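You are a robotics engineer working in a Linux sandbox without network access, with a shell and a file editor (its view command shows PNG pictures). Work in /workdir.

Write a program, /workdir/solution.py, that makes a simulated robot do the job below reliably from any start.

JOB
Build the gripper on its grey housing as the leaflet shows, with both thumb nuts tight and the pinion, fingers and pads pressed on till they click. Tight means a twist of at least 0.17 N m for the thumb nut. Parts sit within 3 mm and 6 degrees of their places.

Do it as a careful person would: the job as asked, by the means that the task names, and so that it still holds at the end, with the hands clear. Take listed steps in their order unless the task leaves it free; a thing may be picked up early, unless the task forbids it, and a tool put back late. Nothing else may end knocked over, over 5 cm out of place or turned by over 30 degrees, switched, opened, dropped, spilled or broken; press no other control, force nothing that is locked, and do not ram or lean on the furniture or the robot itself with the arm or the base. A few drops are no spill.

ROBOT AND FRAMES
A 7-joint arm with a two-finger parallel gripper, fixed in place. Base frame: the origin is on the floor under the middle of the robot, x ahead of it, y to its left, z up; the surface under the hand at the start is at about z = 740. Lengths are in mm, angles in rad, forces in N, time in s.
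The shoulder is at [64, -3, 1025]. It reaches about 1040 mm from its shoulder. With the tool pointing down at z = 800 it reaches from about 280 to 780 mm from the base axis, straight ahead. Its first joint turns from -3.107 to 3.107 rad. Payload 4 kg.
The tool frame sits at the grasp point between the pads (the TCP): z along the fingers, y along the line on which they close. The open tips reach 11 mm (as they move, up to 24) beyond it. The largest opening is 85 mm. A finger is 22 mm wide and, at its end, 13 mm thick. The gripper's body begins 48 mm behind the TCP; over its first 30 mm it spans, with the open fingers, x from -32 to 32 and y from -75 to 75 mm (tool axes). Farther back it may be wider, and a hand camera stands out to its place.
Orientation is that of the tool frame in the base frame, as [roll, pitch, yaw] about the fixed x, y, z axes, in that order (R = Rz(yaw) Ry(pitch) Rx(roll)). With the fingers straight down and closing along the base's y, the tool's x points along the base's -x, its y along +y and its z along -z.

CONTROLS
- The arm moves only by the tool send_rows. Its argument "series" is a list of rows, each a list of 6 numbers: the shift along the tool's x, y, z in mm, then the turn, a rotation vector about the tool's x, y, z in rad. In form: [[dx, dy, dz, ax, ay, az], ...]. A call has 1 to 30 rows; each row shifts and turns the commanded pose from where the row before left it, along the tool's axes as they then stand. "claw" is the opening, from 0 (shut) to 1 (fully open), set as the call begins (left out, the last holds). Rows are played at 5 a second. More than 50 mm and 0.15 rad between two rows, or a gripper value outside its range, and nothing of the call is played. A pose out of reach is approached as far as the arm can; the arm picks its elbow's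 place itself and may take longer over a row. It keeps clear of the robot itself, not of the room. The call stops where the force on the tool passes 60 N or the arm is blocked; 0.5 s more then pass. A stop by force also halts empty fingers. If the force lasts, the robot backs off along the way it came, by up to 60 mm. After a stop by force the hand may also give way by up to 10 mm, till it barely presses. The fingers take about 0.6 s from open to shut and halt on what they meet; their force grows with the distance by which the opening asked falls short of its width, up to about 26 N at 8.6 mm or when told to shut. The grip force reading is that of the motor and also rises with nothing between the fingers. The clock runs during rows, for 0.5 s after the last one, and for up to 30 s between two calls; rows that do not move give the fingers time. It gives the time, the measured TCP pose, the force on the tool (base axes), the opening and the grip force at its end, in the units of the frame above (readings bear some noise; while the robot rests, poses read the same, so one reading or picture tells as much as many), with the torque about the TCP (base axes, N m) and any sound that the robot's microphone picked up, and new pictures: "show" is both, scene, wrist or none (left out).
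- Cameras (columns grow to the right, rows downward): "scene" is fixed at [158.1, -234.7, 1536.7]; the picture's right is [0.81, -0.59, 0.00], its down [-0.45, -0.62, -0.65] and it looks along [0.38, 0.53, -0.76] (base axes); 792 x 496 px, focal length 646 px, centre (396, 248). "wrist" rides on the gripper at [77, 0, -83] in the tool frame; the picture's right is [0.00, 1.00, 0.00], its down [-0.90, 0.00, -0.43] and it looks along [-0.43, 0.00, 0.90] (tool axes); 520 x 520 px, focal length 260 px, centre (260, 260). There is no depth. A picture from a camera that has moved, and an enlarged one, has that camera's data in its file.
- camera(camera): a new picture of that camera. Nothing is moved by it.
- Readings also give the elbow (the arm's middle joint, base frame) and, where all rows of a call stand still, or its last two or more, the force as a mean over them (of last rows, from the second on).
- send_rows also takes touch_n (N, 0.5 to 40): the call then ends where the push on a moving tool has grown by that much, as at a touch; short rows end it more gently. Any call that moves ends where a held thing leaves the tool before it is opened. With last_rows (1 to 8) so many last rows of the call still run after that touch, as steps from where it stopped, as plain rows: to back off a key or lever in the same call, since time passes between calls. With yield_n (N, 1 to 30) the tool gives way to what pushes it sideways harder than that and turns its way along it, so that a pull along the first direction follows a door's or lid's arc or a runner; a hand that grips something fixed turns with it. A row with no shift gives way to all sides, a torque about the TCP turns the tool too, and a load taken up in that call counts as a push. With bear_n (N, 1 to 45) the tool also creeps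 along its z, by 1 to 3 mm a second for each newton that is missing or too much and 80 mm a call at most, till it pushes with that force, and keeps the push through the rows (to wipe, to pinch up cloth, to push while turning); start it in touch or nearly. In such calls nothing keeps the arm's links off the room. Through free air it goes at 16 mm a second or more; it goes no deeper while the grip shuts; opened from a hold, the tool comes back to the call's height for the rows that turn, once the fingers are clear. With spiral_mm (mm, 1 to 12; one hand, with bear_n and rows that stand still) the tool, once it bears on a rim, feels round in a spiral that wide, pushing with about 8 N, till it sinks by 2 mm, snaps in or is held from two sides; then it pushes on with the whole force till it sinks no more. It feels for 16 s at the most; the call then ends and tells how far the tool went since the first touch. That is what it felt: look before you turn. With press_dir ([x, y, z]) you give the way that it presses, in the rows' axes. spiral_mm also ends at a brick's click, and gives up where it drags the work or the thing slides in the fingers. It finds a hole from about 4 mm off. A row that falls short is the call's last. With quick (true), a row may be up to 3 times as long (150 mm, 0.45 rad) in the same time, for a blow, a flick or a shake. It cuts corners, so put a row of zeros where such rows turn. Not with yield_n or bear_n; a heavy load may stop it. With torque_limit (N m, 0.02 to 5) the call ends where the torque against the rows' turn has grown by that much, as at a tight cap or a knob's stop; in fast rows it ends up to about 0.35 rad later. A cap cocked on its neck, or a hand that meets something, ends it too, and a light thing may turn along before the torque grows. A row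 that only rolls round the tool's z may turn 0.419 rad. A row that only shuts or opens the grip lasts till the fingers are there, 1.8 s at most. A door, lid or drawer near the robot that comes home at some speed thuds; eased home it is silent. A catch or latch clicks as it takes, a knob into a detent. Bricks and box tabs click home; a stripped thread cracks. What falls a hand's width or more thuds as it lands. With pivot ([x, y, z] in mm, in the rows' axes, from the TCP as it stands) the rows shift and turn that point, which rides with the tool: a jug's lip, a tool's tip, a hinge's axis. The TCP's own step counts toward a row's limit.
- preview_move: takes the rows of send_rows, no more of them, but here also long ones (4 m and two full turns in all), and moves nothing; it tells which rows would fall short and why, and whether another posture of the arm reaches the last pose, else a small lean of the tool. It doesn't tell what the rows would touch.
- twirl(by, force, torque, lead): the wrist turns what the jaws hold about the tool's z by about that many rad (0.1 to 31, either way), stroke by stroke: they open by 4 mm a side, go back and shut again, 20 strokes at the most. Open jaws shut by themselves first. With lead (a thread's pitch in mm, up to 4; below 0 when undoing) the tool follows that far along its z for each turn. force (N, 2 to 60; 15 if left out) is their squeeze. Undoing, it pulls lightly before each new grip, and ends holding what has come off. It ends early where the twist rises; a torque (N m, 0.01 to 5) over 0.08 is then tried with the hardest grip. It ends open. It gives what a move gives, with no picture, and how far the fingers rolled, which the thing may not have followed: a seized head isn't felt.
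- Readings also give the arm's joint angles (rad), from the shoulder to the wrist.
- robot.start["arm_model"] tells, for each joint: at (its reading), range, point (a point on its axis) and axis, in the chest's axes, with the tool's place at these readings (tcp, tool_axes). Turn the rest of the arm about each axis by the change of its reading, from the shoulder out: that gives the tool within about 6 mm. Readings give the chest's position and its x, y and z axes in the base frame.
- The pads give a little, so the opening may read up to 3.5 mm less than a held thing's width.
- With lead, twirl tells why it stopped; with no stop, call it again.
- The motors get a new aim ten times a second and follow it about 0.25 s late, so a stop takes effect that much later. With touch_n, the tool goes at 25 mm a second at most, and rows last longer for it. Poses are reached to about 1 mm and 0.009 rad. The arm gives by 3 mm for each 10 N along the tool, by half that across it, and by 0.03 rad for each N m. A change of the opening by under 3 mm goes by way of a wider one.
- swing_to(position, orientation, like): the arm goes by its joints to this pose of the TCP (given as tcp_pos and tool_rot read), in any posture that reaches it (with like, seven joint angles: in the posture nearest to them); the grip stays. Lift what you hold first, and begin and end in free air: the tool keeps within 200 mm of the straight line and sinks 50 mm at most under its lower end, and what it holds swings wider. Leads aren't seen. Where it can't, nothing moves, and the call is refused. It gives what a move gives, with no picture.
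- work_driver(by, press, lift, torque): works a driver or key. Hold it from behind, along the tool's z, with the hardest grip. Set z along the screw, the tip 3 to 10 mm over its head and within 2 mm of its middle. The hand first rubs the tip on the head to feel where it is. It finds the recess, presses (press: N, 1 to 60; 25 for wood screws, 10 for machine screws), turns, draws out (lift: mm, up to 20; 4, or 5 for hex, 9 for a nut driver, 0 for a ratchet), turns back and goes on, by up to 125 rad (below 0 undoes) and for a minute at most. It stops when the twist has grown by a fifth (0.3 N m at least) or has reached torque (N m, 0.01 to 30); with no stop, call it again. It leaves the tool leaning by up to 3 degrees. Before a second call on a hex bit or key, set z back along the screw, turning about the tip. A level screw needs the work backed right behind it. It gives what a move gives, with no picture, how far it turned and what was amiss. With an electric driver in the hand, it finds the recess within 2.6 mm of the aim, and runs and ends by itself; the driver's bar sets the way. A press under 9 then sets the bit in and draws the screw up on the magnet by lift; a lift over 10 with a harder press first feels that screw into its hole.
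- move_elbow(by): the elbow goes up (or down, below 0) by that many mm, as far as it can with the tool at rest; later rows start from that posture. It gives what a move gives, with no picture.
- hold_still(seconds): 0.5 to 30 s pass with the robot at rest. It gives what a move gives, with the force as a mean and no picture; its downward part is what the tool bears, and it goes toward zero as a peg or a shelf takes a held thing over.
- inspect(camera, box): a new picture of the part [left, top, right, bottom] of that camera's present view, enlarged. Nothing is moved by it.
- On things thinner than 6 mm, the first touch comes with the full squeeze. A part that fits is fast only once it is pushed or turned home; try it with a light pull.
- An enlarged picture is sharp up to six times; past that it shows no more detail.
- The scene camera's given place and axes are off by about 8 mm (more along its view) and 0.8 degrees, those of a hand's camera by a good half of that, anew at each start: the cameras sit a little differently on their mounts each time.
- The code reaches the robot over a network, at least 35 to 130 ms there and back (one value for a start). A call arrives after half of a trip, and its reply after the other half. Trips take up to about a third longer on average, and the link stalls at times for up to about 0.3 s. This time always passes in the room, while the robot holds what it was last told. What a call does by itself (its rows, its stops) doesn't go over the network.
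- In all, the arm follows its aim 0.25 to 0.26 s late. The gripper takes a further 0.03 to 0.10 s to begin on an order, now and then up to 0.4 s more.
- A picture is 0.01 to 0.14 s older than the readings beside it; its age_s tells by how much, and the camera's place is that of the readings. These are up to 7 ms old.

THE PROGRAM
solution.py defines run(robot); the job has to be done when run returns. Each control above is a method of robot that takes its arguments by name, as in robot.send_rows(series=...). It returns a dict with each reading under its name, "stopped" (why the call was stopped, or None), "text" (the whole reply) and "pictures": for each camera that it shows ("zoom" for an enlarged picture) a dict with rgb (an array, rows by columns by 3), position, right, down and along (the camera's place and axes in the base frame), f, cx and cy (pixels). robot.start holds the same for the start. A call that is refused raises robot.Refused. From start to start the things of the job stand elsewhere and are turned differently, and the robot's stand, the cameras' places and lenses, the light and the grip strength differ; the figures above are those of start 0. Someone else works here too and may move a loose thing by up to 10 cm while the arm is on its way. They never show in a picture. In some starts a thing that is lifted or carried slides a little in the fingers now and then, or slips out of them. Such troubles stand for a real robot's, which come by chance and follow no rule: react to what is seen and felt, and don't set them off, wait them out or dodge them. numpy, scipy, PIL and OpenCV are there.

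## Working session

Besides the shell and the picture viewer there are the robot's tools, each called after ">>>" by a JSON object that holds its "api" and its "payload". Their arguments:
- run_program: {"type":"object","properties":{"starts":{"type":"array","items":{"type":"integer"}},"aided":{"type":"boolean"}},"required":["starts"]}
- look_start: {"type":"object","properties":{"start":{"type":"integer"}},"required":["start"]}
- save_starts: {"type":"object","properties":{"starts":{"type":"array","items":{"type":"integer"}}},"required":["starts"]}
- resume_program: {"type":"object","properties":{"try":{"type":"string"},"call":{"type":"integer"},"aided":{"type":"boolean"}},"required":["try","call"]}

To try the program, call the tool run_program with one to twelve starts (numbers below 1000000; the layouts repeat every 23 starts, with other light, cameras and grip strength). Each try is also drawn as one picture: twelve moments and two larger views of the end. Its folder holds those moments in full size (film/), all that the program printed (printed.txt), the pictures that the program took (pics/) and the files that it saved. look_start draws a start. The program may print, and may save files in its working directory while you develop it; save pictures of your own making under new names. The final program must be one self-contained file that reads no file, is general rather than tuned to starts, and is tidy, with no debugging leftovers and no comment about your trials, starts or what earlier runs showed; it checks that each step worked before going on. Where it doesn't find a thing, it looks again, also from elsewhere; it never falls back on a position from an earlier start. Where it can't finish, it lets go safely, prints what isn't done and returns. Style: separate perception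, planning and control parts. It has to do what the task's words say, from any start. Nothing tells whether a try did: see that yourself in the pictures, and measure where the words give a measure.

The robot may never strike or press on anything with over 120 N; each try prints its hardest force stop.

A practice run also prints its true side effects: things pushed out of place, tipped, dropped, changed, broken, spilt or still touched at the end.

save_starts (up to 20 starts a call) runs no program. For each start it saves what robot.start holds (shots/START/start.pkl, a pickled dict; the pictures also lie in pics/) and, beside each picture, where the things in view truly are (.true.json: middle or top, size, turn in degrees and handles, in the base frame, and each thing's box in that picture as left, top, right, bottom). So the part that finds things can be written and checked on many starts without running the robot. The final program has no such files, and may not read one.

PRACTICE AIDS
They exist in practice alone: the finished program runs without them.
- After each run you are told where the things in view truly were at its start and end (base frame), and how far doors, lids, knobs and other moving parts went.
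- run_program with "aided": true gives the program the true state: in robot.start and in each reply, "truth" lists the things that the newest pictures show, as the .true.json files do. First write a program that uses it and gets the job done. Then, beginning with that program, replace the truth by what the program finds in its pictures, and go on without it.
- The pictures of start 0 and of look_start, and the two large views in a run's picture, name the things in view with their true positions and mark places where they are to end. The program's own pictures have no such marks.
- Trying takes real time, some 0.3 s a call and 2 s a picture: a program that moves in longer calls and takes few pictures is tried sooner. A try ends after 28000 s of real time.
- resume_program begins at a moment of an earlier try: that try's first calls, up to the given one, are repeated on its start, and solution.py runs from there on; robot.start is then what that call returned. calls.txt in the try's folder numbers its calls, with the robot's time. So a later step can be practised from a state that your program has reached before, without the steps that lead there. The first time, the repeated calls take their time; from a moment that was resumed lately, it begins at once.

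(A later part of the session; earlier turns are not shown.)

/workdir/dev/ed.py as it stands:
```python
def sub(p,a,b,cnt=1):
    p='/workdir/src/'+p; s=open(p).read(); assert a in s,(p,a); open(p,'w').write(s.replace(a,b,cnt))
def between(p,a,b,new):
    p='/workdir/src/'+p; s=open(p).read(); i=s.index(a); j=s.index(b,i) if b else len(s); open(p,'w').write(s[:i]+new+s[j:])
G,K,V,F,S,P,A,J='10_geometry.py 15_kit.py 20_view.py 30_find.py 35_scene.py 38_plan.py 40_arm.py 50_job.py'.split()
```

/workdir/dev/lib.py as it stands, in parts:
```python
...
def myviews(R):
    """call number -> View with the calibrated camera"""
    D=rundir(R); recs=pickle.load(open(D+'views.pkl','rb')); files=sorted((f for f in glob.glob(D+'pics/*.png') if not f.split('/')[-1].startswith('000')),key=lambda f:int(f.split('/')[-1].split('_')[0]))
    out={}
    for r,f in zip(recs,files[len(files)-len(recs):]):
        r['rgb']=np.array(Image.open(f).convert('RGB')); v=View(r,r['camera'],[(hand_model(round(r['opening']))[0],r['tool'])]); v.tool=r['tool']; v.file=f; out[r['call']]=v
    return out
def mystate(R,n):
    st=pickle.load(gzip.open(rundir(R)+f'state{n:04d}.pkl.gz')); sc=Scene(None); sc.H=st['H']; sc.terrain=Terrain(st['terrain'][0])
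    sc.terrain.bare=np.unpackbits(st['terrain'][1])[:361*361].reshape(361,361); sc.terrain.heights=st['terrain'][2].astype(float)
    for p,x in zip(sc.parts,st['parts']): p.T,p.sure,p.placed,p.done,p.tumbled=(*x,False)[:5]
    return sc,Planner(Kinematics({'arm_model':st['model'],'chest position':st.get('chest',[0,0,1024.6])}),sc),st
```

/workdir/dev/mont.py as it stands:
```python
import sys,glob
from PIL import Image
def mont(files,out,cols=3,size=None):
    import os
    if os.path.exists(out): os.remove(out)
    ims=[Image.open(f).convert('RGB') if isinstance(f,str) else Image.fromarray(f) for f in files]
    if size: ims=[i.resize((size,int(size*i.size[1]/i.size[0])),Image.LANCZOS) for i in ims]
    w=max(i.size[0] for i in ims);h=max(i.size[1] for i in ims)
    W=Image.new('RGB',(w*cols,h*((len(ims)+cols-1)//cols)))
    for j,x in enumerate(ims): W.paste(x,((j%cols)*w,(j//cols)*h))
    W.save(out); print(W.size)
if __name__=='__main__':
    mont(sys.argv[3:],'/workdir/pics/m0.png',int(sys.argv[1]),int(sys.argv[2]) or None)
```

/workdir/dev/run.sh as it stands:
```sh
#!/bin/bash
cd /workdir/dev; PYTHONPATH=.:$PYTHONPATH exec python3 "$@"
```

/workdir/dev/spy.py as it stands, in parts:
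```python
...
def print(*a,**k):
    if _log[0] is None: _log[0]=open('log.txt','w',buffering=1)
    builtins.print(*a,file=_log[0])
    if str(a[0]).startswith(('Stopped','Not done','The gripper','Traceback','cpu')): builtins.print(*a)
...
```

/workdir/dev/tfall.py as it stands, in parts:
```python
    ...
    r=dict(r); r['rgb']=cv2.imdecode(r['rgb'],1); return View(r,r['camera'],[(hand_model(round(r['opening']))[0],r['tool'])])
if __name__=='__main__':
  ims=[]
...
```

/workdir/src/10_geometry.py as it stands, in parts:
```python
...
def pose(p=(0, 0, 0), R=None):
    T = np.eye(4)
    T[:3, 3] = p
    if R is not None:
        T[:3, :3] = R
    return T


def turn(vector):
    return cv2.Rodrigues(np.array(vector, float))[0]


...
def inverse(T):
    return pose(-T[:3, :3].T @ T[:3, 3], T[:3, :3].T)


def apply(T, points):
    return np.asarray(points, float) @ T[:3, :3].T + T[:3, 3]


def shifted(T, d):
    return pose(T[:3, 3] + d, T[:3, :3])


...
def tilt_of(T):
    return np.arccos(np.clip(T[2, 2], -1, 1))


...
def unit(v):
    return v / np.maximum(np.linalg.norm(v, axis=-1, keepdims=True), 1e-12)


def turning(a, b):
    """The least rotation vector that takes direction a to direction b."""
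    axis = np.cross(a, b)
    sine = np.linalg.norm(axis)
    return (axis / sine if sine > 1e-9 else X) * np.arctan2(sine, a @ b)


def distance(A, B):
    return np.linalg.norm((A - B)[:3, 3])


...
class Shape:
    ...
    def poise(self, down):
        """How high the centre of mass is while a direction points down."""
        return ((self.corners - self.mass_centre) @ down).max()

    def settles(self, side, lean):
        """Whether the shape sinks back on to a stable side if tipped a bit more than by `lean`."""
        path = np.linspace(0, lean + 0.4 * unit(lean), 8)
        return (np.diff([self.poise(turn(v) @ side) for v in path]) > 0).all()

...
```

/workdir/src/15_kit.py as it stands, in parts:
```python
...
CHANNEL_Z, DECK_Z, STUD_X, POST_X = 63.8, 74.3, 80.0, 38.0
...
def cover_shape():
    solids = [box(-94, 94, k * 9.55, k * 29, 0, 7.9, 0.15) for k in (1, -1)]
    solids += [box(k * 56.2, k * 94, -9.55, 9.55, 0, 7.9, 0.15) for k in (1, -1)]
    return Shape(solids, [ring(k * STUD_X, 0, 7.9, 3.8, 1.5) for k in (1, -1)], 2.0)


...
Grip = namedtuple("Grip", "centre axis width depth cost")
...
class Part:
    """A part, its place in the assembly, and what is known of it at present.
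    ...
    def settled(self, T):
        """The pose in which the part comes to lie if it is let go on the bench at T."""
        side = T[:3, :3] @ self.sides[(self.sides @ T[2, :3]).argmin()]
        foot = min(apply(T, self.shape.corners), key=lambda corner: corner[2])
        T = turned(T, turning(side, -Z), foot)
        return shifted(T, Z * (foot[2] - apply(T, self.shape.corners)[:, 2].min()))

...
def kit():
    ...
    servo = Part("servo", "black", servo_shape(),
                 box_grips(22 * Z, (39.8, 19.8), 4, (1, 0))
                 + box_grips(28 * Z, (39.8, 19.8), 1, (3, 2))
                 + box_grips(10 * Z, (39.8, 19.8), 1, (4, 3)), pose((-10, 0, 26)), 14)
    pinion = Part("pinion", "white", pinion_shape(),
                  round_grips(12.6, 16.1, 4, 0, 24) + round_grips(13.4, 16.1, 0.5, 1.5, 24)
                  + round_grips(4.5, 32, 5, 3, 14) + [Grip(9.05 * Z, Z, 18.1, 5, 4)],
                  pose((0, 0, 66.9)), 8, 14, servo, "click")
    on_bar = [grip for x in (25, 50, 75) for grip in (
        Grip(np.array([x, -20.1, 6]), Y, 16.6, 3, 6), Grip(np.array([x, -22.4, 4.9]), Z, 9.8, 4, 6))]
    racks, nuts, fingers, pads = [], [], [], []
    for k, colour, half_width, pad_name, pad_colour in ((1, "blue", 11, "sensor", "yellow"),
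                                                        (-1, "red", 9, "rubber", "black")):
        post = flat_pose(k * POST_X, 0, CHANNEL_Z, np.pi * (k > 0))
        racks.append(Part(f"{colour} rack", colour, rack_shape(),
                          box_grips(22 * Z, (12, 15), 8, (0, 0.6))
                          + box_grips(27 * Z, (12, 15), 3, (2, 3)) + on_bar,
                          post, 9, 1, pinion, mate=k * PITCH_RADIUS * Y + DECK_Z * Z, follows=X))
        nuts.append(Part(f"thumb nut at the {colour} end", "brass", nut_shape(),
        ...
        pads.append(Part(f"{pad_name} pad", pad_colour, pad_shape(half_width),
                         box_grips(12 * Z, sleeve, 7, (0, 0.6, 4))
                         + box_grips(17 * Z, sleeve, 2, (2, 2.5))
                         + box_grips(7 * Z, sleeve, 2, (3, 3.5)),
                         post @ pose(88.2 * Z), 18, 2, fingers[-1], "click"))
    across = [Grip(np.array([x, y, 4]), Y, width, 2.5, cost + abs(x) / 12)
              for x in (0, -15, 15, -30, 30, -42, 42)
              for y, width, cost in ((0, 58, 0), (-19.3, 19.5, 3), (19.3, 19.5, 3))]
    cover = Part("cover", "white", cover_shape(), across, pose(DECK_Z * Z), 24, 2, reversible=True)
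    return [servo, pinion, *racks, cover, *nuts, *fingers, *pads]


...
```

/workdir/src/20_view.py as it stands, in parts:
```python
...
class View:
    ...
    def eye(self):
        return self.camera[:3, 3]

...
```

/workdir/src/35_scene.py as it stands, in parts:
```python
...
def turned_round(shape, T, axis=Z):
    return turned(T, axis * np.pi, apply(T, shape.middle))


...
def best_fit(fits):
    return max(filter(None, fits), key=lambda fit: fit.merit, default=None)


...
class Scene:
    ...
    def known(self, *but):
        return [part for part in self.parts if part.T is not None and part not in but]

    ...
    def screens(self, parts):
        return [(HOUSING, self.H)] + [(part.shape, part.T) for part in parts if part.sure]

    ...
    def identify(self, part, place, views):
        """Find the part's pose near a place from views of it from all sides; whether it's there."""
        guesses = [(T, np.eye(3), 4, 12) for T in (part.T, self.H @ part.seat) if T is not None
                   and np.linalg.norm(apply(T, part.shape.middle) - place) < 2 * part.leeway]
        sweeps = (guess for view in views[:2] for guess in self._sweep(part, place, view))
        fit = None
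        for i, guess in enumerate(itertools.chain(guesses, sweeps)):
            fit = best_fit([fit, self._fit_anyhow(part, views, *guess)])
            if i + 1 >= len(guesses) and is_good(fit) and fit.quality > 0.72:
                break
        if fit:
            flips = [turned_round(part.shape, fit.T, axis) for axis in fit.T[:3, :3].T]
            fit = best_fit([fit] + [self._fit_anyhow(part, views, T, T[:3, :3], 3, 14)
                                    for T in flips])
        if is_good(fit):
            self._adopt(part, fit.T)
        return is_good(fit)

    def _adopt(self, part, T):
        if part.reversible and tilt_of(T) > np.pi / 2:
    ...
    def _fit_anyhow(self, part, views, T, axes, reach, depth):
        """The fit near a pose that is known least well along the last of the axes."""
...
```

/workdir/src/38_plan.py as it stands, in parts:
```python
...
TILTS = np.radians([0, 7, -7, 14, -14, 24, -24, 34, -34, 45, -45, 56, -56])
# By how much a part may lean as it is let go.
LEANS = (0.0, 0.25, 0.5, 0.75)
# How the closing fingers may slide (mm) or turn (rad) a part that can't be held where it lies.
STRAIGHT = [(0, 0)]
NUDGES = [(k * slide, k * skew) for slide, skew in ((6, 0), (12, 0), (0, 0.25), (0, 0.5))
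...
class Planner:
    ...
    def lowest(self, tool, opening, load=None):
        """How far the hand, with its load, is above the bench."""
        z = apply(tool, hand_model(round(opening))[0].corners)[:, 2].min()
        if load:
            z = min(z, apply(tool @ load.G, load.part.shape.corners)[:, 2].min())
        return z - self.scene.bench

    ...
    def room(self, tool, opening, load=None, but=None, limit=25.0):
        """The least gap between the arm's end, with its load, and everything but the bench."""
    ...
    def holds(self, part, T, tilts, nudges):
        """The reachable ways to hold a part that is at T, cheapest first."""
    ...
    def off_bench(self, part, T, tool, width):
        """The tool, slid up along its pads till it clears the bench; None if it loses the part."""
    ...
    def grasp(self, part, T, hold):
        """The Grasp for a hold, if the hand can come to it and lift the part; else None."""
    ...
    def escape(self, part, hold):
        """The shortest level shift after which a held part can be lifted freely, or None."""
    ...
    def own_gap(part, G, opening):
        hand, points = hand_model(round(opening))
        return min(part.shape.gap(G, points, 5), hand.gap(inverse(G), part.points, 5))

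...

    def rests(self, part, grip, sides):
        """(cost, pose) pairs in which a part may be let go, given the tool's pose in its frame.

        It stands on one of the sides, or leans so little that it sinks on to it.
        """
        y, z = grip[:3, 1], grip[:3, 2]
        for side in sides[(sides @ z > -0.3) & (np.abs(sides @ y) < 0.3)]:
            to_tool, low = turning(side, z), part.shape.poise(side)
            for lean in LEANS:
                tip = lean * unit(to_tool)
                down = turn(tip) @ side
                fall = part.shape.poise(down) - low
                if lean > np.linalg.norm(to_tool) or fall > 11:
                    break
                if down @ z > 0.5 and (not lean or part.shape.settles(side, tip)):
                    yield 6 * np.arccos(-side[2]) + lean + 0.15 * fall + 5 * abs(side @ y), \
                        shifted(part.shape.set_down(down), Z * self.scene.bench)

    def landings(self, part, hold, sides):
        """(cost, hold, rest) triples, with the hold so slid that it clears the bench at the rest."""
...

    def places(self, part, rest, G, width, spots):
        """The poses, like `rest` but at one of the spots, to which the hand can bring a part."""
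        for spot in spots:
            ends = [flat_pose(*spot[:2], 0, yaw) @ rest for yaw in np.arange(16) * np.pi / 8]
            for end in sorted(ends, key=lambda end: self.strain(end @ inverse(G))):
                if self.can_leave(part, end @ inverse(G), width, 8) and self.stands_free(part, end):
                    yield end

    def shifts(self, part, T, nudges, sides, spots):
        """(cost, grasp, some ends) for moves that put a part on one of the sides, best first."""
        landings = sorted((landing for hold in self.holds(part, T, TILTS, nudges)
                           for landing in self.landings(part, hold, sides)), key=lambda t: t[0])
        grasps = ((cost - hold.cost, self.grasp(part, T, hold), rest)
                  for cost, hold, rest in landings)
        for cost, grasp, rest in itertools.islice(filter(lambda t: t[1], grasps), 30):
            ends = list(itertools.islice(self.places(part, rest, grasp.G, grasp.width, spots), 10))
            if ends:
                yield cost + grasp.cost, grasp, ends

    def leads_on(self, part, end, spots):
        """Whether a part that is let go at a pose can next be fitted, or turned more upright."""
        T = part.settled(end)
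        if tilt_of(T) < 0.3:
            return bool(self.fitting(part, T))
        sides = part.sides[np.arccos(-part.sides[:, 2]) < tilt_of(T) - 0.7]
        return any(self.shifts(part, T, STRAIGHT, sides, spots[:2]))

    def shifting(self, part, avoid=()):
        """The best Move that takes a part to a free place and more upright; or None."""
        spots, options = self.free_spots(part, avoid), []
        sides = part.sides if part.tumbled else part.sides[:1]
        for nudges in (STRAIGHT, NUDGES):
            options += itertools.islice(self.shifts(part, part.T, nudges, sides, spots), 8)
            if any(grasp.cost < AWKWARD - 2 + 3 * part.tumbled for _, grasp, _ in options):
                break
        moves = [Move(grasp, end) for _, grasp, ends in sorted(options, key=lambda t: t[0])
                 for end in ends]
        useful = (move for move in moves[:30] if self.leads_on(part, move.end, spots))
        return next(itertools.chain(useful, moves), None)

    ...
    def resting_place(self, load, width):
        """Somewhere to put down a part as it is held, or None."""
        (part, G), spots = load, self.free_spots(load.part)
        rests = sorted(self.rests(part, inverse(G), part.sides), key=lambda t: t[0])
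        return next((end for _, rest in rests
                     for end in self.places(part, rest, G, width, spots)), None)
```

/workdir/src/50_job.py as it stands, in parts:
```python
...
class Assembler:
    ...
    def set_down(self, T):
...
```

```bash
cd /workdir; for s in 0 2 3 6; do echo "--- $s"; grep -E "HARNESS|identify|Trouble|shifting|suspects|^==|Stopped" runs/027_start$s/log.txt | grep -v "^    #" | cut -c1-190; done
```

```text
--- 0
== servo (call 34, t=77, cpu 31)
  HARNESS target 0
  HARNESS drop at [596.1, 199.1, 886.5]
Trouble: the part slipped out of the fingers.
== servo (call 47, t=101, cpu 32)
  suspects servo [[780.0, 267.0, 750.0], [663.0, 428.0, 757.0]]
  suspects servo [[779.0, 265.0, 750.0], [358.0, 301.0, 750.0]]
  suspects servo [[778.0, 273.0, 750.0]]
  identify servo True at [779.0, 268.0, 750.0] views=4 n=82 57s 0.61/0.64/0.85 ([768.4, 268.0, 767.5], 92, 12, True) d015_ident_servo
  HARNESS truth [([766.0, 268.0, 764.0], 92.0, 0, [-48.0, 194.0, 23.0])]
== servo (call 61, t=146, cpu 91)
  shifting servo 2.4s (39.8, 54, 1.35, 'tilt', 19, 7, 'esc', [0.0, 0.0, 0.0], 'let', 0, [349.0, 456.0, 741.0])
== servo (call 76, t=205, cpu 94)
== servo (call 97, t=241, cpu 95)
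== pinion (call 102, t=254, cpu 96)
== pinion (call 105, t=260, cpu 97)
  shifting pinion 6.7s (16.1, 30, 2.76, 'tilt', 7, 7, 'esc', [0.0, 0.0, 0.0], 'let', 0, [371.0, 441.0, 741.0])
  HARNESS drop at [370.7, 439.6, 837.4]
Trouble: the part slipped out of the fingers.
== pinion (call 116, t=287, cpu 104)
  suspects pinion [[371.0, 444.0, 749.0], [231.0, 712.0, 749.0]]
  suspects pinion [[371.0, 443.0, 749.0], [224.0, 246.0, 749.0]]
  suspects pinion [[370.0, 443.0, 749.0], [224.0, 519.0, 749.0]]
  identify pinion True at [371.0, 443.0, 749.0] views=4 n=12 5s 0.89/0.89/0.97 ([372.7, 441.9, 750.1], -9, 0, False) d024_ident_pinion
  HARNESS truth [([373.0, 442.0, 749.0], -9.0, 0, [-222.0, -199.0, 8.0])]
== pinion (call 146, t=367, cpu 115)
== blue rack (call 150, t=383, cpu 116)
== blue rack (call 169, t=416, cpu 118)
== red rack (call 174, t=428, cpu 118)
== red rack (call 198, t=479, cpu 121)
== cover (call 203, t=492, cpu 122)
== cover (call 222, t=529, cpu 123)
--- 2
== servo (call 36, t=82, cpu 35)
  HARNESS target 2
  HARNESS drop at [522.6, 131.0, 869.2]
Trouble: the part slipped out of the fingers.
== servo (call 50, t=105, cpu 36)
  suspects servo [[637.0, 310.0, 757.0], [429.0, 216.0, 750.0]]
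  suspects servo [[166.0, 82.0, 750.0], [180.0, 150.0, 750.0]]
  suspects servo [[179.0, 169.0, 750.0], [429.0, 214.0, 750.0]]
  identify servo True at [522.0, 130.0, 792.0] views=4 n=39 28s 0.84/0.86/0.95 ([510.2, 114.5, 806.4], 24, 0, True) d015_ident_servo
  HARNESS truth [([510.0, 114.0, 804.0], 24.0, 0, [6.0, -12.0, 63.0])]
== servo (call 64, t=150, cpu 66)
  shifting servo 4.1s (39.8, 54, 3.71, 'tilt', 0, 0, 'esc', [0.0, 0.0, 0.0], 'let', 0, [400.0, 353.0, 741.0])
== servo (call 79, t=204, cpu 71)
== servo (call 100, t=239, cpu 72)
== pinion (call 105, t=252, cpu 73)
== pinion (call 124, t=285, cpu 79)
== blue rack (call 128, t=300, cpu 80)
  HARNESS drop at [521.0, 81.4, 885.7]
Trouble: the part slipped out of the fingers.
== blue rack (call 141, t=328, cpu 81)
  suspects blue rack [[536.0, 89.0, 821.0]]
  suspects blue rack [[535.0, 89.0, 823.0]]
  suspects blue rack [[535.0, 86.0, 824.0]]
  identify blue rack True at [534.0, 96.0, 823.0] views=4 n=24 25s 0.72/0.75/0.91 ([530.3, 114.3, 827.7], 84, 8, True) d029_ident_blue_rack
  HARNESS truth [([427.0, 193.0, 757.0], -79.0, 0, [-73.0, -95.0, 16.0]), ([530.0, 114.0, 826.0], 84.0, 7, [6.0, 8.0, 85.0])]
== blue rack (call 175, t=436, cpu 110)
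== red rack (call 180, t=451, cpu 111)
== red rack (call 203, t=492, cpu 113)
== cover (call 208, t=507, cpu 114)
Trouble: the cover is not where it was seen.
== cover (call 216, t=525, cpu 115)
== cover (call 238, t=562, cpu 118)
--- 3
== servo (call 34, t=80, cpu 33)
  HARNESS target 3
  HARNESS drop at [521.6, 279.9, 868.2]
Trouble: the part slipped out of the fingers.
== servo (call 49, t=105, cpu 34)
  suspects servo [[447.0, 260.0, 750.0], [490.0, -345.0, 750.0]]
  suspects servo [[448.0, 259.0, 750.0], [184.0, 227.0, 750.0]]
  suspects servo []
  identify servo True at [447.0, 260.0, 750.0] views=4 n=12 17s 0.90/0.94/0.92 ([447.5, 262.4, 753.7], -82, 103, True) d015_ident_servo
  HARNESS truth [([447.0, 263.0, 752.0], -82.0, 101, [7.0, -75.0, 11.0])]
== servo (call 63, t=153, cpu 53)
  shifting servo 3.1s (39.8, 54, 1.04, 'tilt', 0, 13, 'esc', [0.0, 0.0, 0.0], 'let', 90, [397.0, 377.0, 751.0])
Trouble: the servo is not where it was seen.
== servo (call 68, t=184, cpu 56)
  suspects servo [[439.0, 331.0, 750.0], [539.0, 487.0, 757.0]]
  suspects servo [[435.0, 337.0, 750.0], [171.0, -52.0, 750.0]]
  suspects servo [[440.0, 341.0, 750.0]]
  identify servo True at [438.0, 336.0, 750.0] views=4 n=12 12s 0.87/0.85/0.97 ([429.0, 337.5, 751.2], -91, 90, True) d017_ident_servo
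  HARNESS truth [([429.0, 338.0, 750.0], -91.0, 90, [-68.0, -93.0, 9.0])]
== servo (call 82, t=227, cpu 71)
  shifting servo 1.6s (39.8, 54, 2.39, 'tilt', 34, 56, 'esc', [0.0, 0.0, 0.0], 'let', 0, [372.0, 377.0, 741.0])
== servo (call 98, t=280, cpu 73)
== servo (call 118, t=317, cpu 75)
== pinion (call 123, t=330, cpu 76)
  HARNESS drop at [522.6, 270.3, 863.1]
Trouble: the part slipped out of the fingers.
== pinion (call 140, t=362, cpu 81)
  suspects pinion [[523.0, 274.0, 824.0], [178.0, 300.0, 749.0]]
  suspects pinion [[519.0, 274.0, 824.0], [177.0, -128.0, 749.0]]
  suspects pinion [[521.0, 269.0, 824.0], [461.0, 1065.0, 749.0]]
  identify pinion True at [521.0, 272.0, 823.0] views=4 n=15 6s 0.80/0.82/0.97 ([521.3, 270.3, 818.5], -16, 1, True) d028_ident_pinion
  HARNESS truth [([522.0, 270.0, 817.0], 61.0, 0, [0.0, 0.0, 76.0])]
== pinion (call 168, t=447, cpu 93)
== blue rack (call 187, t=496, cpu 97)
  HARNESS drop at [521.7, 231.8, 886.6]
Trouble: the part slipped out of the fingers.
== blue rack (call 201, t=524, cpu 98)
  suspects blue rack [[539.0, 242.0, 820.0]]
  suspects blue rack [[537.0, 239.0, 821.0]]
  suspects blue rack [[536.0, 243.0, 797.0]]
  identify blue rack True at [536.0, 249.0, 815.0] views=4 n=11 4s 0.70/0.76/0.93 ([528.6, 266.8, 828.6], 94, 15, True) d036_ident_blue_rack
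  HARNESS truth [([661.0, 417.0, 757.0], 26.0, 0, [-147.0, 139.0, 16.0]), ([529.0, 267.0, 827.0], 94.0, 16, [3.0, 7.0, 86.0])]
== blue rack (call 235, t=610, cpu 105)
== red rack (call 240, t=625, cpu 106)
  HARNESS drop at [521.7, 309.1, 896.9]
Trouble: the part slipped out of the fingers.
== red rack (call 259, t=665, cpu 108)
  suspects red rack [[498.0, 297.0, 783.0]]
  suspects red rack [[508.0, 295.0, 797.0]]
  suspects red rack [[508.0, 298.0, 823.0]]
  identify red rack True at [507.0, 290.0, 806.0] views=4 n=53 65s 0.68/0.74/0.85 ([511.1, 270.0, 822.7], -90, 1, True) d044_ident_red_rack
  HARNESS truth [([511.0, 270.0, 821.0], -90.0, 0, [0.0, -11.0, 80.0]), ([532.0, 269.0, 821.0], 90.0, 0, [1.0, 10.0, 80.0])]
== red rack (call 277, t=724, cpu 176)
== cover (call 281, t=766, cpu 176)
== cover (call 300, t=799, cpu 178)
--- 6
== blue rack (call 36, t=84, cpu 38)
  shifting blue rack 5.5s (12, 45, 6.55, 'tilt', 14, 14, 'esc', [0.0, 0.0, 0.0], 'let', 0, [540.0, -37.0, 741.0])
== rubber pad (call 40, t=88, cpu 44)
  suspects rubber pad [[512.0, -160.0, 751.0], [568.0, -495.0, 756.0]]
  shifting rubber pad 11.6s (27, 41, 7.51, 'tilt', 14, 14, 'esc', [0.0, 6.0, 0.0], 'let', 0, [549.0, -24.0, 741.0])
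  shifting rubber pad 2.0s (27, 33, 2.73, 'tilt', 14, 14, 'esc', [0.0, 0.0, 0.0], 'let', 0, [545.0, -73.0, 741.0])
== servo (call 55, t=110, cpu 61)
  shifting servo 2.6s (19.8, 34, 0.07, 'tilt', 0, 0, 'esc', [0.0, 0.0, 0.0], 'let', 0, [550.0, 1.0, 741.0])
  HARNESS target 1
  HARNESS drop at [548.9, -0.4, 808.9]
Trouble: the part slipped out of the fingers.
== rubber pad (call 70, t=154, cpu 65)
  shifting rubber pad 4.4s (27, 33, 2.62, 'tilt', 14, 14, 'esc', [0.0, 0.0, 0.0], 'let', 0, [614.0, -111.0, 741.0])
  HARNESS drop at [609.3, -108.7, 869.9]
Trouble: the part slipped out of the fingers.
== servo (call 83, t=181, cpu 70)
  suspects servo [[541.0, -1.0, 750.0], [613.0, -113.0, 750.0]]
  suspects servo [[398.0, -817.0, 750.0], [546.0, -6.0, 750.0]]
  suspects servo [[615.0, -112.0, 750.0], [557.0, 0.0, 750.0]]
  identify servo True at [548.0, -2.0, 754.0] views=4 n=12 2s 0.86/0.87/0.99 ([549.0, -0.5, 765.2], -2, 0, False) d028_ident_servo
  HARNESS truth [([549.0, 0.0, 764.0], -2.0, 0, [-218.0, -183.0, 23.0])]
== servo (call 113, t=260, cpu 75)
== pinion (call 118, t=272, cpu 76)
== pinion (call 121, t=278, cpu 76)
  shifting pinion 6.9s (16.1, 30, 4.24, 'tilt', 24, 24, 'esc', [0.0, 0.0, 0.0], 'let', 0, [550.0, 1.0, 741.0])
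  HARNESS drop at [542.1, 6.6, 785.0]
Trouble: the part slipped out of the fingers.
== pinion (call 135, t=313, cpu 84)
  suspects pinion [[552.0, 3.0, 749.0], [495.0, -246.0, 753.0]]
  suspects pinion [[550.0, 2.0, 749.0], [530.0, -633.0, 749.0]]
  suspects pinion [[550.0, 2.0, 749.0], [531.0, 212.0, 749.0]]
  identify pinion True at [550.0, 2.0, 749.0] views=4 n=12 6s 0.82/0.81/0.97 ([550.7, 0.2, 749.8], -178, 0, False) d035_ident_pinion
  HARNESS truth [([551.0, 0.0, 749.0], 105.0, 0, [-220.0, -182.0, 8.0])]
== pinion (call 165, t=398, cpu 96)
== blue rack (call 170, t=414, cpu 97)
Trouble: the part slipped out of the fingers.
== blue rack (call 183, t=437, cpu 98)
  suspects blue rack [[610.0, -316.0, 757.0]]
  suspects blue rack [[610.0, -314.0, 757.0]]
  suspects blue rack [[607.0, -317.0, 757.0]]
  identify blue rack True at [613.0, -318.0, 757.0] views=4 n=35 35s 0.79/0.83/0.84 ([625.4, -305.4, 761.2], 15, 10, True) d042_ident_blue_rack
  HARNESS truth [([466.0, -148.0, 757.0], 178.0, 0, [-55.0, -138.0, 16.0]), ([625.0, -305.0, 760.0], 14.0, 10, [-56.0, 86.0, 19.0])]
== blue rack (call 226, t=569, cpu 137)
== red rack (call 231, t=584, cpu 138)
  HARNESS drop at [551.1, -256.8, 931.5]
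Trouble: the part slipped out of the fingers.
== red rack (call 248, t=624, cpu 140)
  suspects red rack [[522.0, -254.0, 782.0]]
  suspects red rack [[517.0, -261.0, 783.0]]
  suspects red rack [[529.0, -251.0, 785.0]]
  identify red rack True at [521.0, -261.0, 793.0] views=4 n=39 59s 0.62/0.72/0.94 ([520.3, -251.6, 782.7], 119, 118, True) d051_ident_red_rack
  HARNESS truth [([520.0, -252.0, 781.0], 119.0, 118, [-19.0, -26.0, 40.0]), ([533.0, -292.0, 821.0], 45.0, 0, [-0.0, 12.0, 80.0])]
== red rack (call 266, t=685, cpu 202)
  shifting red rack 0.9s None
  shifting red rack 0.8s None
Trouble: there is no way to take the red rack.
== red rack (call 267, t=716, cpu 204)
  suspects red rack [[518.0, -256.0, 782.0]]
  suspects red rack [[516.0, -265.0, 782.0]]
  suspects red rack [[528.0, -252.0, 782.0]]
  identify red rack True at [521.0, -256.0, 782.0] views=4 n=41 56s 0.63/0.76/0.95 ([520.3, -251.9, 782.7], 119, 118, True) d052_ident_red_rack
  HARNESS truth [([520.0, -252.0, 781.0], 119.0, 118, [-19.0, -26.0, 40.0]), ([533.0, -292.0, 821.0], 45.0, 0, [-0.0, 12.0, 80.0])]
== red rack (call 281, t=762, cpu 262)
  shifting red rack 0.8s None
  shifting red rack 0.9s None
Trouble: there is no way to take the red rack.
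== red rack (call 282, t=793, cpu 264)
  suspects red rack [[519.0, -256.0, 782.0]]
  suspects red rack [[517.0, -265.0, 782.0]]
  suspects red rack [[530.0, -252.0, 782.0]]
  identify red rack True at [521.0, -256.0, 782.0] views=4 n=41 42s 0.64/0.72/0.94 ([520.4, -252.1, 781.9], 119, 118, True) d053_ident_red_rack
  HARNESS truth [([520.0, -252.0, 781.0], 119.0, 118, [-19.0, -26.0, 40.0]), ([533.0, -292.0, 821.0], 45.0, 0, [-0.0, 12.0, 80.0])]
== red rack (call 296, t=841, cpu 308)
  shifting red rack 1.6s None
  shifting red rack 1.5s None
Trouble: there is no way to take the red rack.
== red rack (call 297, t=872, cpu 311)
  suspects red rack [[520.0, -255.0, 782.0]]
  suspects red rack [[517.0, -264.0, 782.0]]
  suspects red rack [[529.0, -252.0, 782.0]]
  identify red rack True at [521.0, -256.0, 782.0] views=4 n=11 6s 0.66/0.78/0.94 ([520.5, -251.9, 782.3], 119, 118, True) d054_ident_red_rack
  HARNESS truth [([520.0, -252.0, 781.0], 119.0, 118, [-19.0, -26.0, 40.0]), ([533.0, -292.0, 821.0], 45.0, 0, [-0.0, 12.0, 80.0])]
== red rack (call 311, t=918, cpu 319)
  shifting red rack 1.3s None
  shifting red rack 0.8s None
Trouble: there is no way to take the red rack.
== red rack (call 312, t=928, cpu 321)
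  suspects red rack [[518.0, -256.0, 782.0]]
  suspects red rack [[517.0, -264.0, 782.0]]
  suspects red rack [[528.0, -252.0, 782.0]]
  identify red rack True at [521.0, -256.0, 782.0] views=4 n=7 4s 0.66/0.79/0.94 ([520.4, -251.8, 782.2], 119, 118, True) d055_ident_red_rack
  HARNESS truth [([520.0, -252.0, 781.0], 119.0, 118, [-19.0, -26.0, 40.0]), ([533.0, -292.0, 821.0], 45.0, 0, [-0.0, 12.0, 80.0])]
== red rack (call 326, t=974, cpu 327)
  shifting red rack 1.2s None
  shifting red rack 1.2s None
Trouble: there is no way to take the red rack.
== red rack (call 327, t=982, cpu 330)
  suspects red rack [[519.0, -255.0, 782.0]]
  suspects red rack [[516.0, -264.0, 782.0]]
  suspects red rack [[529.0, -252.0, 782.0]]
  identify red rack True at [521.0, -256.0, 782.0] views=4 n=7 4s 0.67/0.78/0.94 ([520.3, -251.8, 782.5], 119, 118, True) d056_ident_red_rack
  HARNESS truth [([520.0, -252.0, 781.0], 119.0, 118, [-19.0, -26.0, 40.0]), ([533.0, -292.0, 821.0], 45.0, 0, [-0.0, 12.0, 80.0])]
== red rack (call 341, t=1028, cpu 336)
  shifting red rack 1.5s None
  shifting red rack 1.2s None
Trouble: there is no way to take the red rack.
== red rack (call 342, t=1036, cpu 339)
  suspects red rack [[519.0, -255.0, 782.0]]
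  suspects red rack [[517.0, -264.0, 782.0]]
  suspects red rack [[528.0, -252.0, 782.0]]
  identify red rack True at [521.0, -256.0, 782.0] views=4 n=40 50s 0.66/0.74/0.95 ([520.2, -251.9, 782.6], 119, 118, True) d057_ident_red_rack
  HARNESS truth [([520.0, -252.0, 781.0], 119.0, 118, [-19.0, -26.0, 40.0]), ([533.0, -292.0, 821.0], 45.0, 0, [-0.0, 12.0, 80.0])]
== red rack (call 356, t=1083, cpu 390)
  shifting red rack 0.8s None
  shifting red rack 0.7s None
Trouble: there is no way to take the red rack.
== red rack (call 357, t=1114, cpu 392)
  suspects red rack [[519.0, -256.0, 782.0]]
  suspects red rack [[516.0, -264.0, 782.0]]
  suspects red rack [[528.0, -252.0, 782.0]]
  identify red rack True at [521.0, -256.0, 782.0] views=4 n=10 4s 0.67/0.80/0.95 ([520.4, -251.8, 782.5], 119, 118, True) d058_ident_red_rack
  HARNESS truth [([520.0, -252.0, 781.0], 119.0, 118, [-19.0, -26.0, 40.0]), ([533.0, -292.0, 821.0], 45.0, 0, [-0.0, 12.0, 80.0])]
== red rack (call 371, t=1160, cpu 398)
  shifting red rack 1.1s None
  shifting red rack 1.1s None
Trouble: there is no way to take the red rack.
== red rack (call 372, t=1168, cpu 400)
  suspects red rack [[519.0, -255.0, 782.0]]
  suspects red rack [[516.0, -264.0, 782.0]]
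  suspects red rack [[529.0, -252.0, 782.0]]
  identify red rack True at [521.0, -256.0, 782.0] views=4 n=45 40s 0.63/0.70/0.94 ([520.3, -252.1, 782.5], 119, 118, True) d059_ident_red_rack
  HARNESS truth [([520.0, -252.0, 781.0], 119.0, 118, [-19.0, -26.0, 40.0]), ([533.0, -292.0, 821.0], 45.0, 0, [-0.0, 12.0, 80.0])]
== red rack (call 386, t=1214, cpu 442)
  shifting red rack 0.9s None
  shifting red rack 0.7s None
Trouble: there is no way to take the red rack.
== red rack (call 387, t=1245, cpu 444)
  suspects red rack [[519.0, -255.0, 782.0]]
  suspects red rack [[516.0, -264.0, 782.0]]
  suspects red rack [[529.0, -252.0, 782.0]]
  identify red rack True at [521.0, -256.0, 782.0] views=4 n=45 42s 0.61/0.75/0.95 ([520.3, -251.8, 782.6], 119, 118, True) d060_ident_red_rack
  HARNESS truth [([520.0, -252.0, 781.0], 119.0, 118, [-19.0, -26.0, 40.0]), ([533.0, -292.0, 821.0], 45.0, 0, [-0.0, 12.0, 80.0])]
== red rack (call 401, t=1291, cpu 488)
  shifting red rack 1.0s None
  shifting red rack 0.8s None
Trouble: there is no way to take the red rack.
== red rack (call 402, t=1322, cpu 490)
  suspects red rack [[519.0, -255.0, 782.0]]
  suspects red rack [[516.0, -264.0, 782.0]]
  suspects red rack [[529.0, -252.0, 782.0]]
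  identify red rack True at [521.0, -256.0, 782.0] views=4 n=41 50s 0.64/0.70/0.94 ([520.5, -252.2, 782.6], 119, 118, True) d061_ident_red_rack
  HARNESS truth [([520.0, -252.0, 781.0], 119.0, 118, [-19.0, -26.0, 40.0]), ([533.0, -292.0, 821.0], 45.0, 0, [-0.0, 12.0, 80.0])]
== red rack (call 416, t=1368, cpu 542)
  shifting red rack 1.5s None
  shifting red rack 1.3s None
Trouble: there is no way to take the red rack.
== red rack (call 417, t=1399, cpu 545)
  suspects red rack [[519.0, -255.0, 782.0]]
  suspects red rack [[516.0, -264.0, 782.0]]
  suspects red rack [[529.0, -252.0, 782.0]]
  identify red rack True at [521.0, -256.0, 782.0] views=4 n=41 68s 0.64/0.74/0.94 ([520.3, -252.1, 782.6], 119, 118, True) d062_ident_red_rack
  HARNESS truth [([520.0, -252.0, 781.0], 119.0, 118, [-19.0, -26.0, 40.0]), ([533.0, -292.0, 821.0], 45.0, 0, [-0.0, 12.0, 80.0])]
== red rack (call 431, t=1446, cpu 615)
  shifting red rack 1.3s None
  shifting red rack 1.4s None
Trouble: there is no way to take the red rack.
== red rack (call 432, t=1477, cpu 618)
  suspects red rack [[519.0, -256.0, 782.0]]
  suspects red rack [[516.0, -264.0, 782.0]]
  suspects red rack [[528.0, -253.0, 782.0]]
  identify red rack True at [521.0, -256.0, 782.0] views=4 n=42 70s 0.64/0.73/0.94 ([520.5, -252.1, 782.2], 119, 118, True) d063_ident_red_rack
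  HARNESS truth [([520.0, -252.0, 781.0], 119.0, 118, [-19.0, -26.0, 40.0]), ([533.0, -292.0, 821.0], 45.0, 0, [-0.0, 12.0, 80.0])]
== red rack (call 446, t=1524, cpu 690)
  shifting red rack 1.6s None
  shifting red rack 1.3s None
Trouble: there is no way to take the red rack.
== red rack (call 447, t=1555, cpu 693)
  suspects red rack [[519.0, -256.0, 782.0]]
  suspects red rack [[515.0, -265.0, 782.0]]
  suspects red rack [[529.0, -252.0, 782.0]]
  identify red rack True at [521.0, -256.0, 782.0] views=4 n=40 65s 0.65/0.69/0.95 ([520.4, -251.7, 782.6], 119, 118, True) d064_ident_red_rack
  HARNESS truth [([520.0, -252.0, 781.0], 119.0, 118, [-19.0, -26.0, 40.0]), ([533.0, -292.0, 821.0], 45.0, 0, [-0.0, 12.0, 80.0])]
== red rack (call 461, t=1602, cpu 761)
  shifting red rack 1.6s None
  shifting red rack 1.3s None
Trouble: there is no way to take the red rack.
== red rack (call 462, t=1632, cpu 763)
  suspects red rack [[519.0, -255.0, 782.0]]
  suspects red rack [[517.0, -264.0, 782.0]]
  suspects red rack [[529.0, -252.0, 782.0]]
  identify red rack True at [521.0, -256.0, 782.0] views=4 n=11 6s 0.65/0.79/0.94 ([520.5, -252.0, 782.6], 119, 118, True) d065_ident_red_rack
  HARNESS truth [([520.0, -252.0, 781.0], 119.0, 118, [-19.0, -26.0, 40.0]), ([533.0, -292.0, 821.0], 45.0, 0, [-0.0, 12.0, 80.0])]
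== red rack (call 476, t=1679, cpu 772)
  shifting red rack 1.2s None
  shifting red rack 1.2s None
Trouble: there is no way to take the red rack.
Stopped: the red rack could not be fitted.
```

View /workdir/runs/027_start6/d051_ident_red_rack.jpg

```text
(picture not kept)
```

View /workdir/runs/027_start0/d015_ident_servo.jpg

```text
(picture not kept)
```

```bash
cd /workdir/dev; cat > whyno.py <<'EOF'
from lib import *
from collections import Counter
def why(pl,part,hold):
    T=part.T; cost,tool,width,closed=hold
    before,G=inverse(tool)@T,inverse(tool)@closed
    if pl.own_gap(part,G,width)<-1.5: return 'own'
    r=pl.room(tool,width+5,but=part,limit=2)
    if r<2: return 'room' if r<0 else 'room0'
    g=pl.grasp(part,T,hold)
    if g: return 'OK' if any(True for _ in pl.landings(part,hold,part.sides)) else 'noland'
    return 'escape' if pl.escape(part,hold) is None else 'margin/reach'
def report(pl,part,grips):
    keep=part.grips
    for g in grips:
        part.grips=[g]; hs=pl.holds(part,part.T,TILTS,STRAIGHT)
        print(g.centre,g.axis,g.width,round((part.T[:3,:3]@g.axis)[2],2),dict(Counter(why(pl,part,h) for h in hs)))
    part.grips=keep
if __name__=='__main__':
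    sc,pl,st=mystate(sys.argv[1],int(sys.argv[2])); part=sc.parts[int(sys.argv[3])]
    print((inverse(sc.H)@part.T).round(2))
    A=np.array
    report(pl,part,part.grips[:30]+[Grip(A([0,-10.45,5]),Y,35.9,1,6),Grip(A([-6,-10.45,5]),Y,35.9,2,6),Grip(A([-7,-22.4,4.9]),Z,9.8,3,6),Grip(A([5,-22.4,4.9]),Z,9.8,3,6),Grip(A([0,0,17]),Z,34,1,6),Grip(A([0,0,8]),X,12,1,6),Grip(A([12,-22.4,5]),Y,12,2,6)]*(part.name[-4:]=='rack'))
EOF
./run.sh whyno.py 027_start6 266 3
```

```text
[[-1.300e-01 -9.800e-01  1.700e-01 -2.792e+01]
 [-4.600e-01  2.100e-01  8.600e-01 -2.099e+01]
 [-8.800e-01  3.000e-02 -4.800e-01  8.369e+01]
 [ 0.000e+00  0.000e+00  0.000e+00  1.000e+00]]
[ 0.  0. 22.] [1. 0. 0.] 12 -0.88 {}
[ 0.  0. 22.] [0. 1. 0.] 15 0.03 {'own': 12, 'room': 4}
[ 0.  0. 27.] [1. 0. 0.] 12 -0.88 {}
[ 0.  0. 27.] [0. 1. 0.] 15 0.03 {'own': 8, 'room': 6}
[ 25.  -20.1   6. ] [0. 1. 0.] 16.6 0.03 {'own': 14, 'room': 2}
[ 25.  -22.4   4.9] [0. 0. 1.] 9.8 -0.48 {'room': 14, 'own': 6}
[ 50.  -20.1   6. ] [0. 1. 0.] 16.6 0.03 {'own': 10, 'room': 6}
[ 50.  -22.4   4.9] [0. 0. 1.] 9.8 -0.48 {'own': 8, 'room': 12}
[ 75.  -20.1   6. ] [0. 1. 0.] 16.6 0.03 {'room': 6, 'own': 8, 'noland': 4}
[ 75.  -22.4   4.9] [0. 0. 1.] 9.8 -0.48 {'own': 14, 'room': 7}
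[  0.   -10.45   5.  ] [0. 1. 0.] 35.9 0.03 {'noland': 12, 'room0': 4}
[ -6.   -10.45   5.  ] [0. 1. 0.] 35.9 0.03 {'noland': 16, 'room0': 2}
[ -7.  -22.4   4.9] [0. 0. 1.] 9.8 -0.48 {'room': 18}
[  5.  -22.4   4.9] [0. 0. 1.] 9.8 -0.48 {'room': 18}
[ 0  0 17] [0. 0. 1.] 34 -0.48 {'room': 16}
[0 0 8] [1. 0. 0.] 12 -0.88 {}
[ 12.  -22.4   5. ] [0. 1. 0.] 12 0.03 {'own': 16}
```

```bash
cd /workdir/dev; cat > /tmp/e.py <<'EOF'
from ed import *
between(K,'    on_bar = [','    racks, nuts','''    on_bar = [Grip(np.array([-3, -10.45, 5]), Y, 35.9, 2, 6)]
    for x in (25, 50, 75):
        on_bar += [Grip(np.array([x, -20.1, 6]), Y, 16.6, 3, 6),
                   Grip(np.array([x, -22.4, 4.9]), Z, 9.8, 4, 6)]
''')
sub(K,'''    cover = Part("cover", "white", cover_shape(), across, pose(DECK_Z * Z), 24, 2, reversible=True)
''','''    on_edge = [Grip(np.array([x, y, 3.95]), Z, 7.9, 3, 6) for x in (-70, 0, 70) for y in (-19, 19)]
    cover = Part("cover", "white", cover_shape(), across + on_edge, pose(DECK_Z * Z), 24, 2,
                 reversible=True)
''')
between(P,'    def rests(','    def places(','''    def rests(self, part, grip, tilt):
        """(cost, down) pairs, the ways to let a part go, given the tool's pose in its frame.

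        It stands on a side that tilts it no more than `tilt`, or leans so little that it sinks on
        to such a side. Where any tilt will do, it may at the worst be left to tip over.
        """
        y, z, sides = grip[:3, 1], grip[:3, 2], part.sides
        tilts = np.arccos(-sides[:, 2])
        for i in np.flatnonzero((tilts <= tilt) & (sides @ z > -0.3) & (np.abs(sides @ y) < 0.3)):
            to_tool, low = turning(sides[i], z), part.shape.poise(sides[i])
            for lean in LEANS:
                tip = lean * unit(to_tool)
                down = turn(tip) @ sides[i]
                fall = part.shape.poise(down) - low
                if lean > np.linalg.norm(to_tool) or fall > 11:
                    break
                if down @ z > 0.5 and (not lean or part.shape.settles(sides[i], tip)):
                    yield 6 * tilts[i] + lean + 0.15 * fall + 5 * abs(sides[i] @ y), down
        for lean in (-0.75, 0, 0.75) if tilt == ANY_TILT else ():
            down = turn(lean * y) @ z
            yield 25 + 0.15 * part.shape.poise(down), down

    def landings(self, part, hold, tilt):
        """(cost, hold, rest) triples, with the hold so slid that it clears the bench at the rest."""
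        grip = inverse(hold.closed) @ hold.tool
        for cost, down in self.rests(part, grip, tilt):
            rest = shifted(part.shape.set_down(down), Z * self.scene.bench)
            tool = self.off_bench(part, rest, rest @ grip, hold.width)
            if tool is not None:
                slid = hold._replace(cost=hold.cost + 0.2 * distance(tool, rest @ grip),
                                     tool=hold.closed @ inverse(rest) @ tool)
                if self.lowest(slid.tool, hold.width) > 1:
                    yield cost + slid.cost, slid, rest

''')
sub(P,'''    def shifts(self, part, T, nudges, sides, spots):
        """(cost, grasp, some ends) for moves that put a part on one of the sides, best first."""''','''    def shifts(self, part, T, nudges, tilt, spots):
        """(cost, grasp, some ends) for moves that leave a part at a tilt or less, best first."""''')
sub(P,'self.landings(part, hold, sides)), key','self.landings(part, hold, tilt)), key')
sub(P,'''        sides = part.sides[np.arccos(-part.sides[:, 2]) < tilt_of(T) - 0.7]
        return any(self.shifts(part, T, STRAIGHT, sides, spots[:2]))''','''        return any(self.shifts(part, T, STRAIGHT, tilt_of(T) - 0.7, spots[:2]))''')
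sub(P,'''        sides = part.sides if part.tumbled else part.sides[:1]
''','''        tilt = ANY_TILT if part.tumbled else 0.1
''')
sub(P,'self.shifts(part, part.T, nudges, sides, spots)','self.shifts(part, part.T, nudges, tilt, spots)')
sub(P,'''        rests = sorted(self.rests(part, inverse(G), part.sides), key=lambda t: t[0])
        return next((end for _, rest in rests
                     for end in self.places(part, rest, G, width, spots)), None)
''','''        rests = [shifted(part.shape.set_down(down), Z * self.scene.bench) for _, down
                 in sorted(self.rests(part, inverse(G), ANY_TILT), key=lambda t: t[0])]
        return next((end for rest in rests for end in self.places(part, rest, G, width, spots)), None)
''')
sub(P,'''LEANS = (0.0, 0.25, 0.5, 0.75)
''','''LEANS = (0.0, 0.25, 0.5, 0.75)
ANY_TILT = np.inf
''')
sub(S,'''            flips = [turned_round(part.shape, fit.T, axis) for axis in fit.T[:3, :3].T]
            fit = best_fit([fit] + [self._fit_anyhow(part, views, T, T[:3, :3], 3, 14)
                                    for T in flips])
''','''            flips = [turned_round(part.shape, fit.T, axis) for axis in fit.T[:3, :3].T]
            fit = best_fit([fit] + [self._fit_anyhow(part, views, T, T[:3, :3], 3, 14)
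                                    for T in flips])
            sunk = self.bench - apply(fit.T, part.shape.corners)[:, 2].min()
            if sunk > -10:
                lying = part.settled(shifted(fit.T, sunk * Z))
                fit = best_fit([fit, self._fit_anyhow(part, views, lying, np.eye(3), 8, 1.5)])
''')
EOF
./run.sh /tmp/e.py; sed -i 's/pl.landings(part,hold,part.sides)/pl.landings(part,hold,ANY_TILT)/' whyno.py; cat > /tmp/t.py <<'EOF'
from lib import *
sc,pl,st=mystate('027_start6',266); part=sc.parts[3]
t=time.time(); g=pl.shifting(part); print(g and (g[0].width,g[0].opening,g[0].cost,g[0].escape,np.degrees(tilt_of(part.T@inverse(g[0].before))),np.degrees(tilt_of(g.end))),time.time()-t)
sc,pl,st=mystate('027_start0',47); part=sc.parts[0]; V=myviews('027_start0'); ks=[k for k in V if 53<k<=61]; print(ks); views=[V[k] for k in ks[-4:]]
for v in views: v.screens+=sc.screens(sc.known(part))
t=time.time(); print(sc.identify(part,np.array([779.,268,750]),views),part.place,np.degrees(tilt_of(part.T)),part.tumbled,time.time()-t)
EOF
./run.sh /tmp/t.py; timeout 200 ./run.sh tside.py 1 4
```

```text
(35.9, np.float64(49.90000000000005), np.float64(7.300779105188105), array([3.        , 5.19615242, 0.        ]), np.float64(178.01906510540854), np.float64(161.46888042990278)) 4.372185707092285
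[55, 57, 59, 61]
True [765.59063646 267.9919475  765.49879377] 0.0 False 57.43937611579895
10 cover [-1.  0. -0.] r=667 gapH=149 OK [w58 c3.0 34>56 let0 ->0 3s]
10 cover [-0. -1.  0.] r=346 gapH=93 LOOP [w7.9 c6.0 0>0 let90 ->90 4s] [w7.9 c6.0 0>0 let90 ->90 5s] [w7.9 c6.0 0>0 let90 ->90 4s] [w7.9 c6.0 0>0 let90 ->90 4s] [w7.9 c6.0 0>0 let90 ->90 4s] [w7.9 c6.0 0>0 let90 ->90 4s]
10 cover [0. 1. 0.] r=490 gapH=14 LOOP [w7.9 c6.1 0>0 let90 ->90 4s] [w7.9 c6.0 0>0 let90 ->90 4s] [w7.9 c6.0 0>0 let90 ->90 4s] [w7.9 c6.0 0>0 let90 ->90 4s] [w7.9 c6.0 0>0 let90 ->90 5s] [w7.9 c6.0 0>0 let90 ->90 5s]
10 cover [1. 0. 0.] r=623 gapH=90 OK [w58 c1.3 34>34 let90 ->90 4s] [w58 c2.8 34>56 let0 ->0 5s]
```

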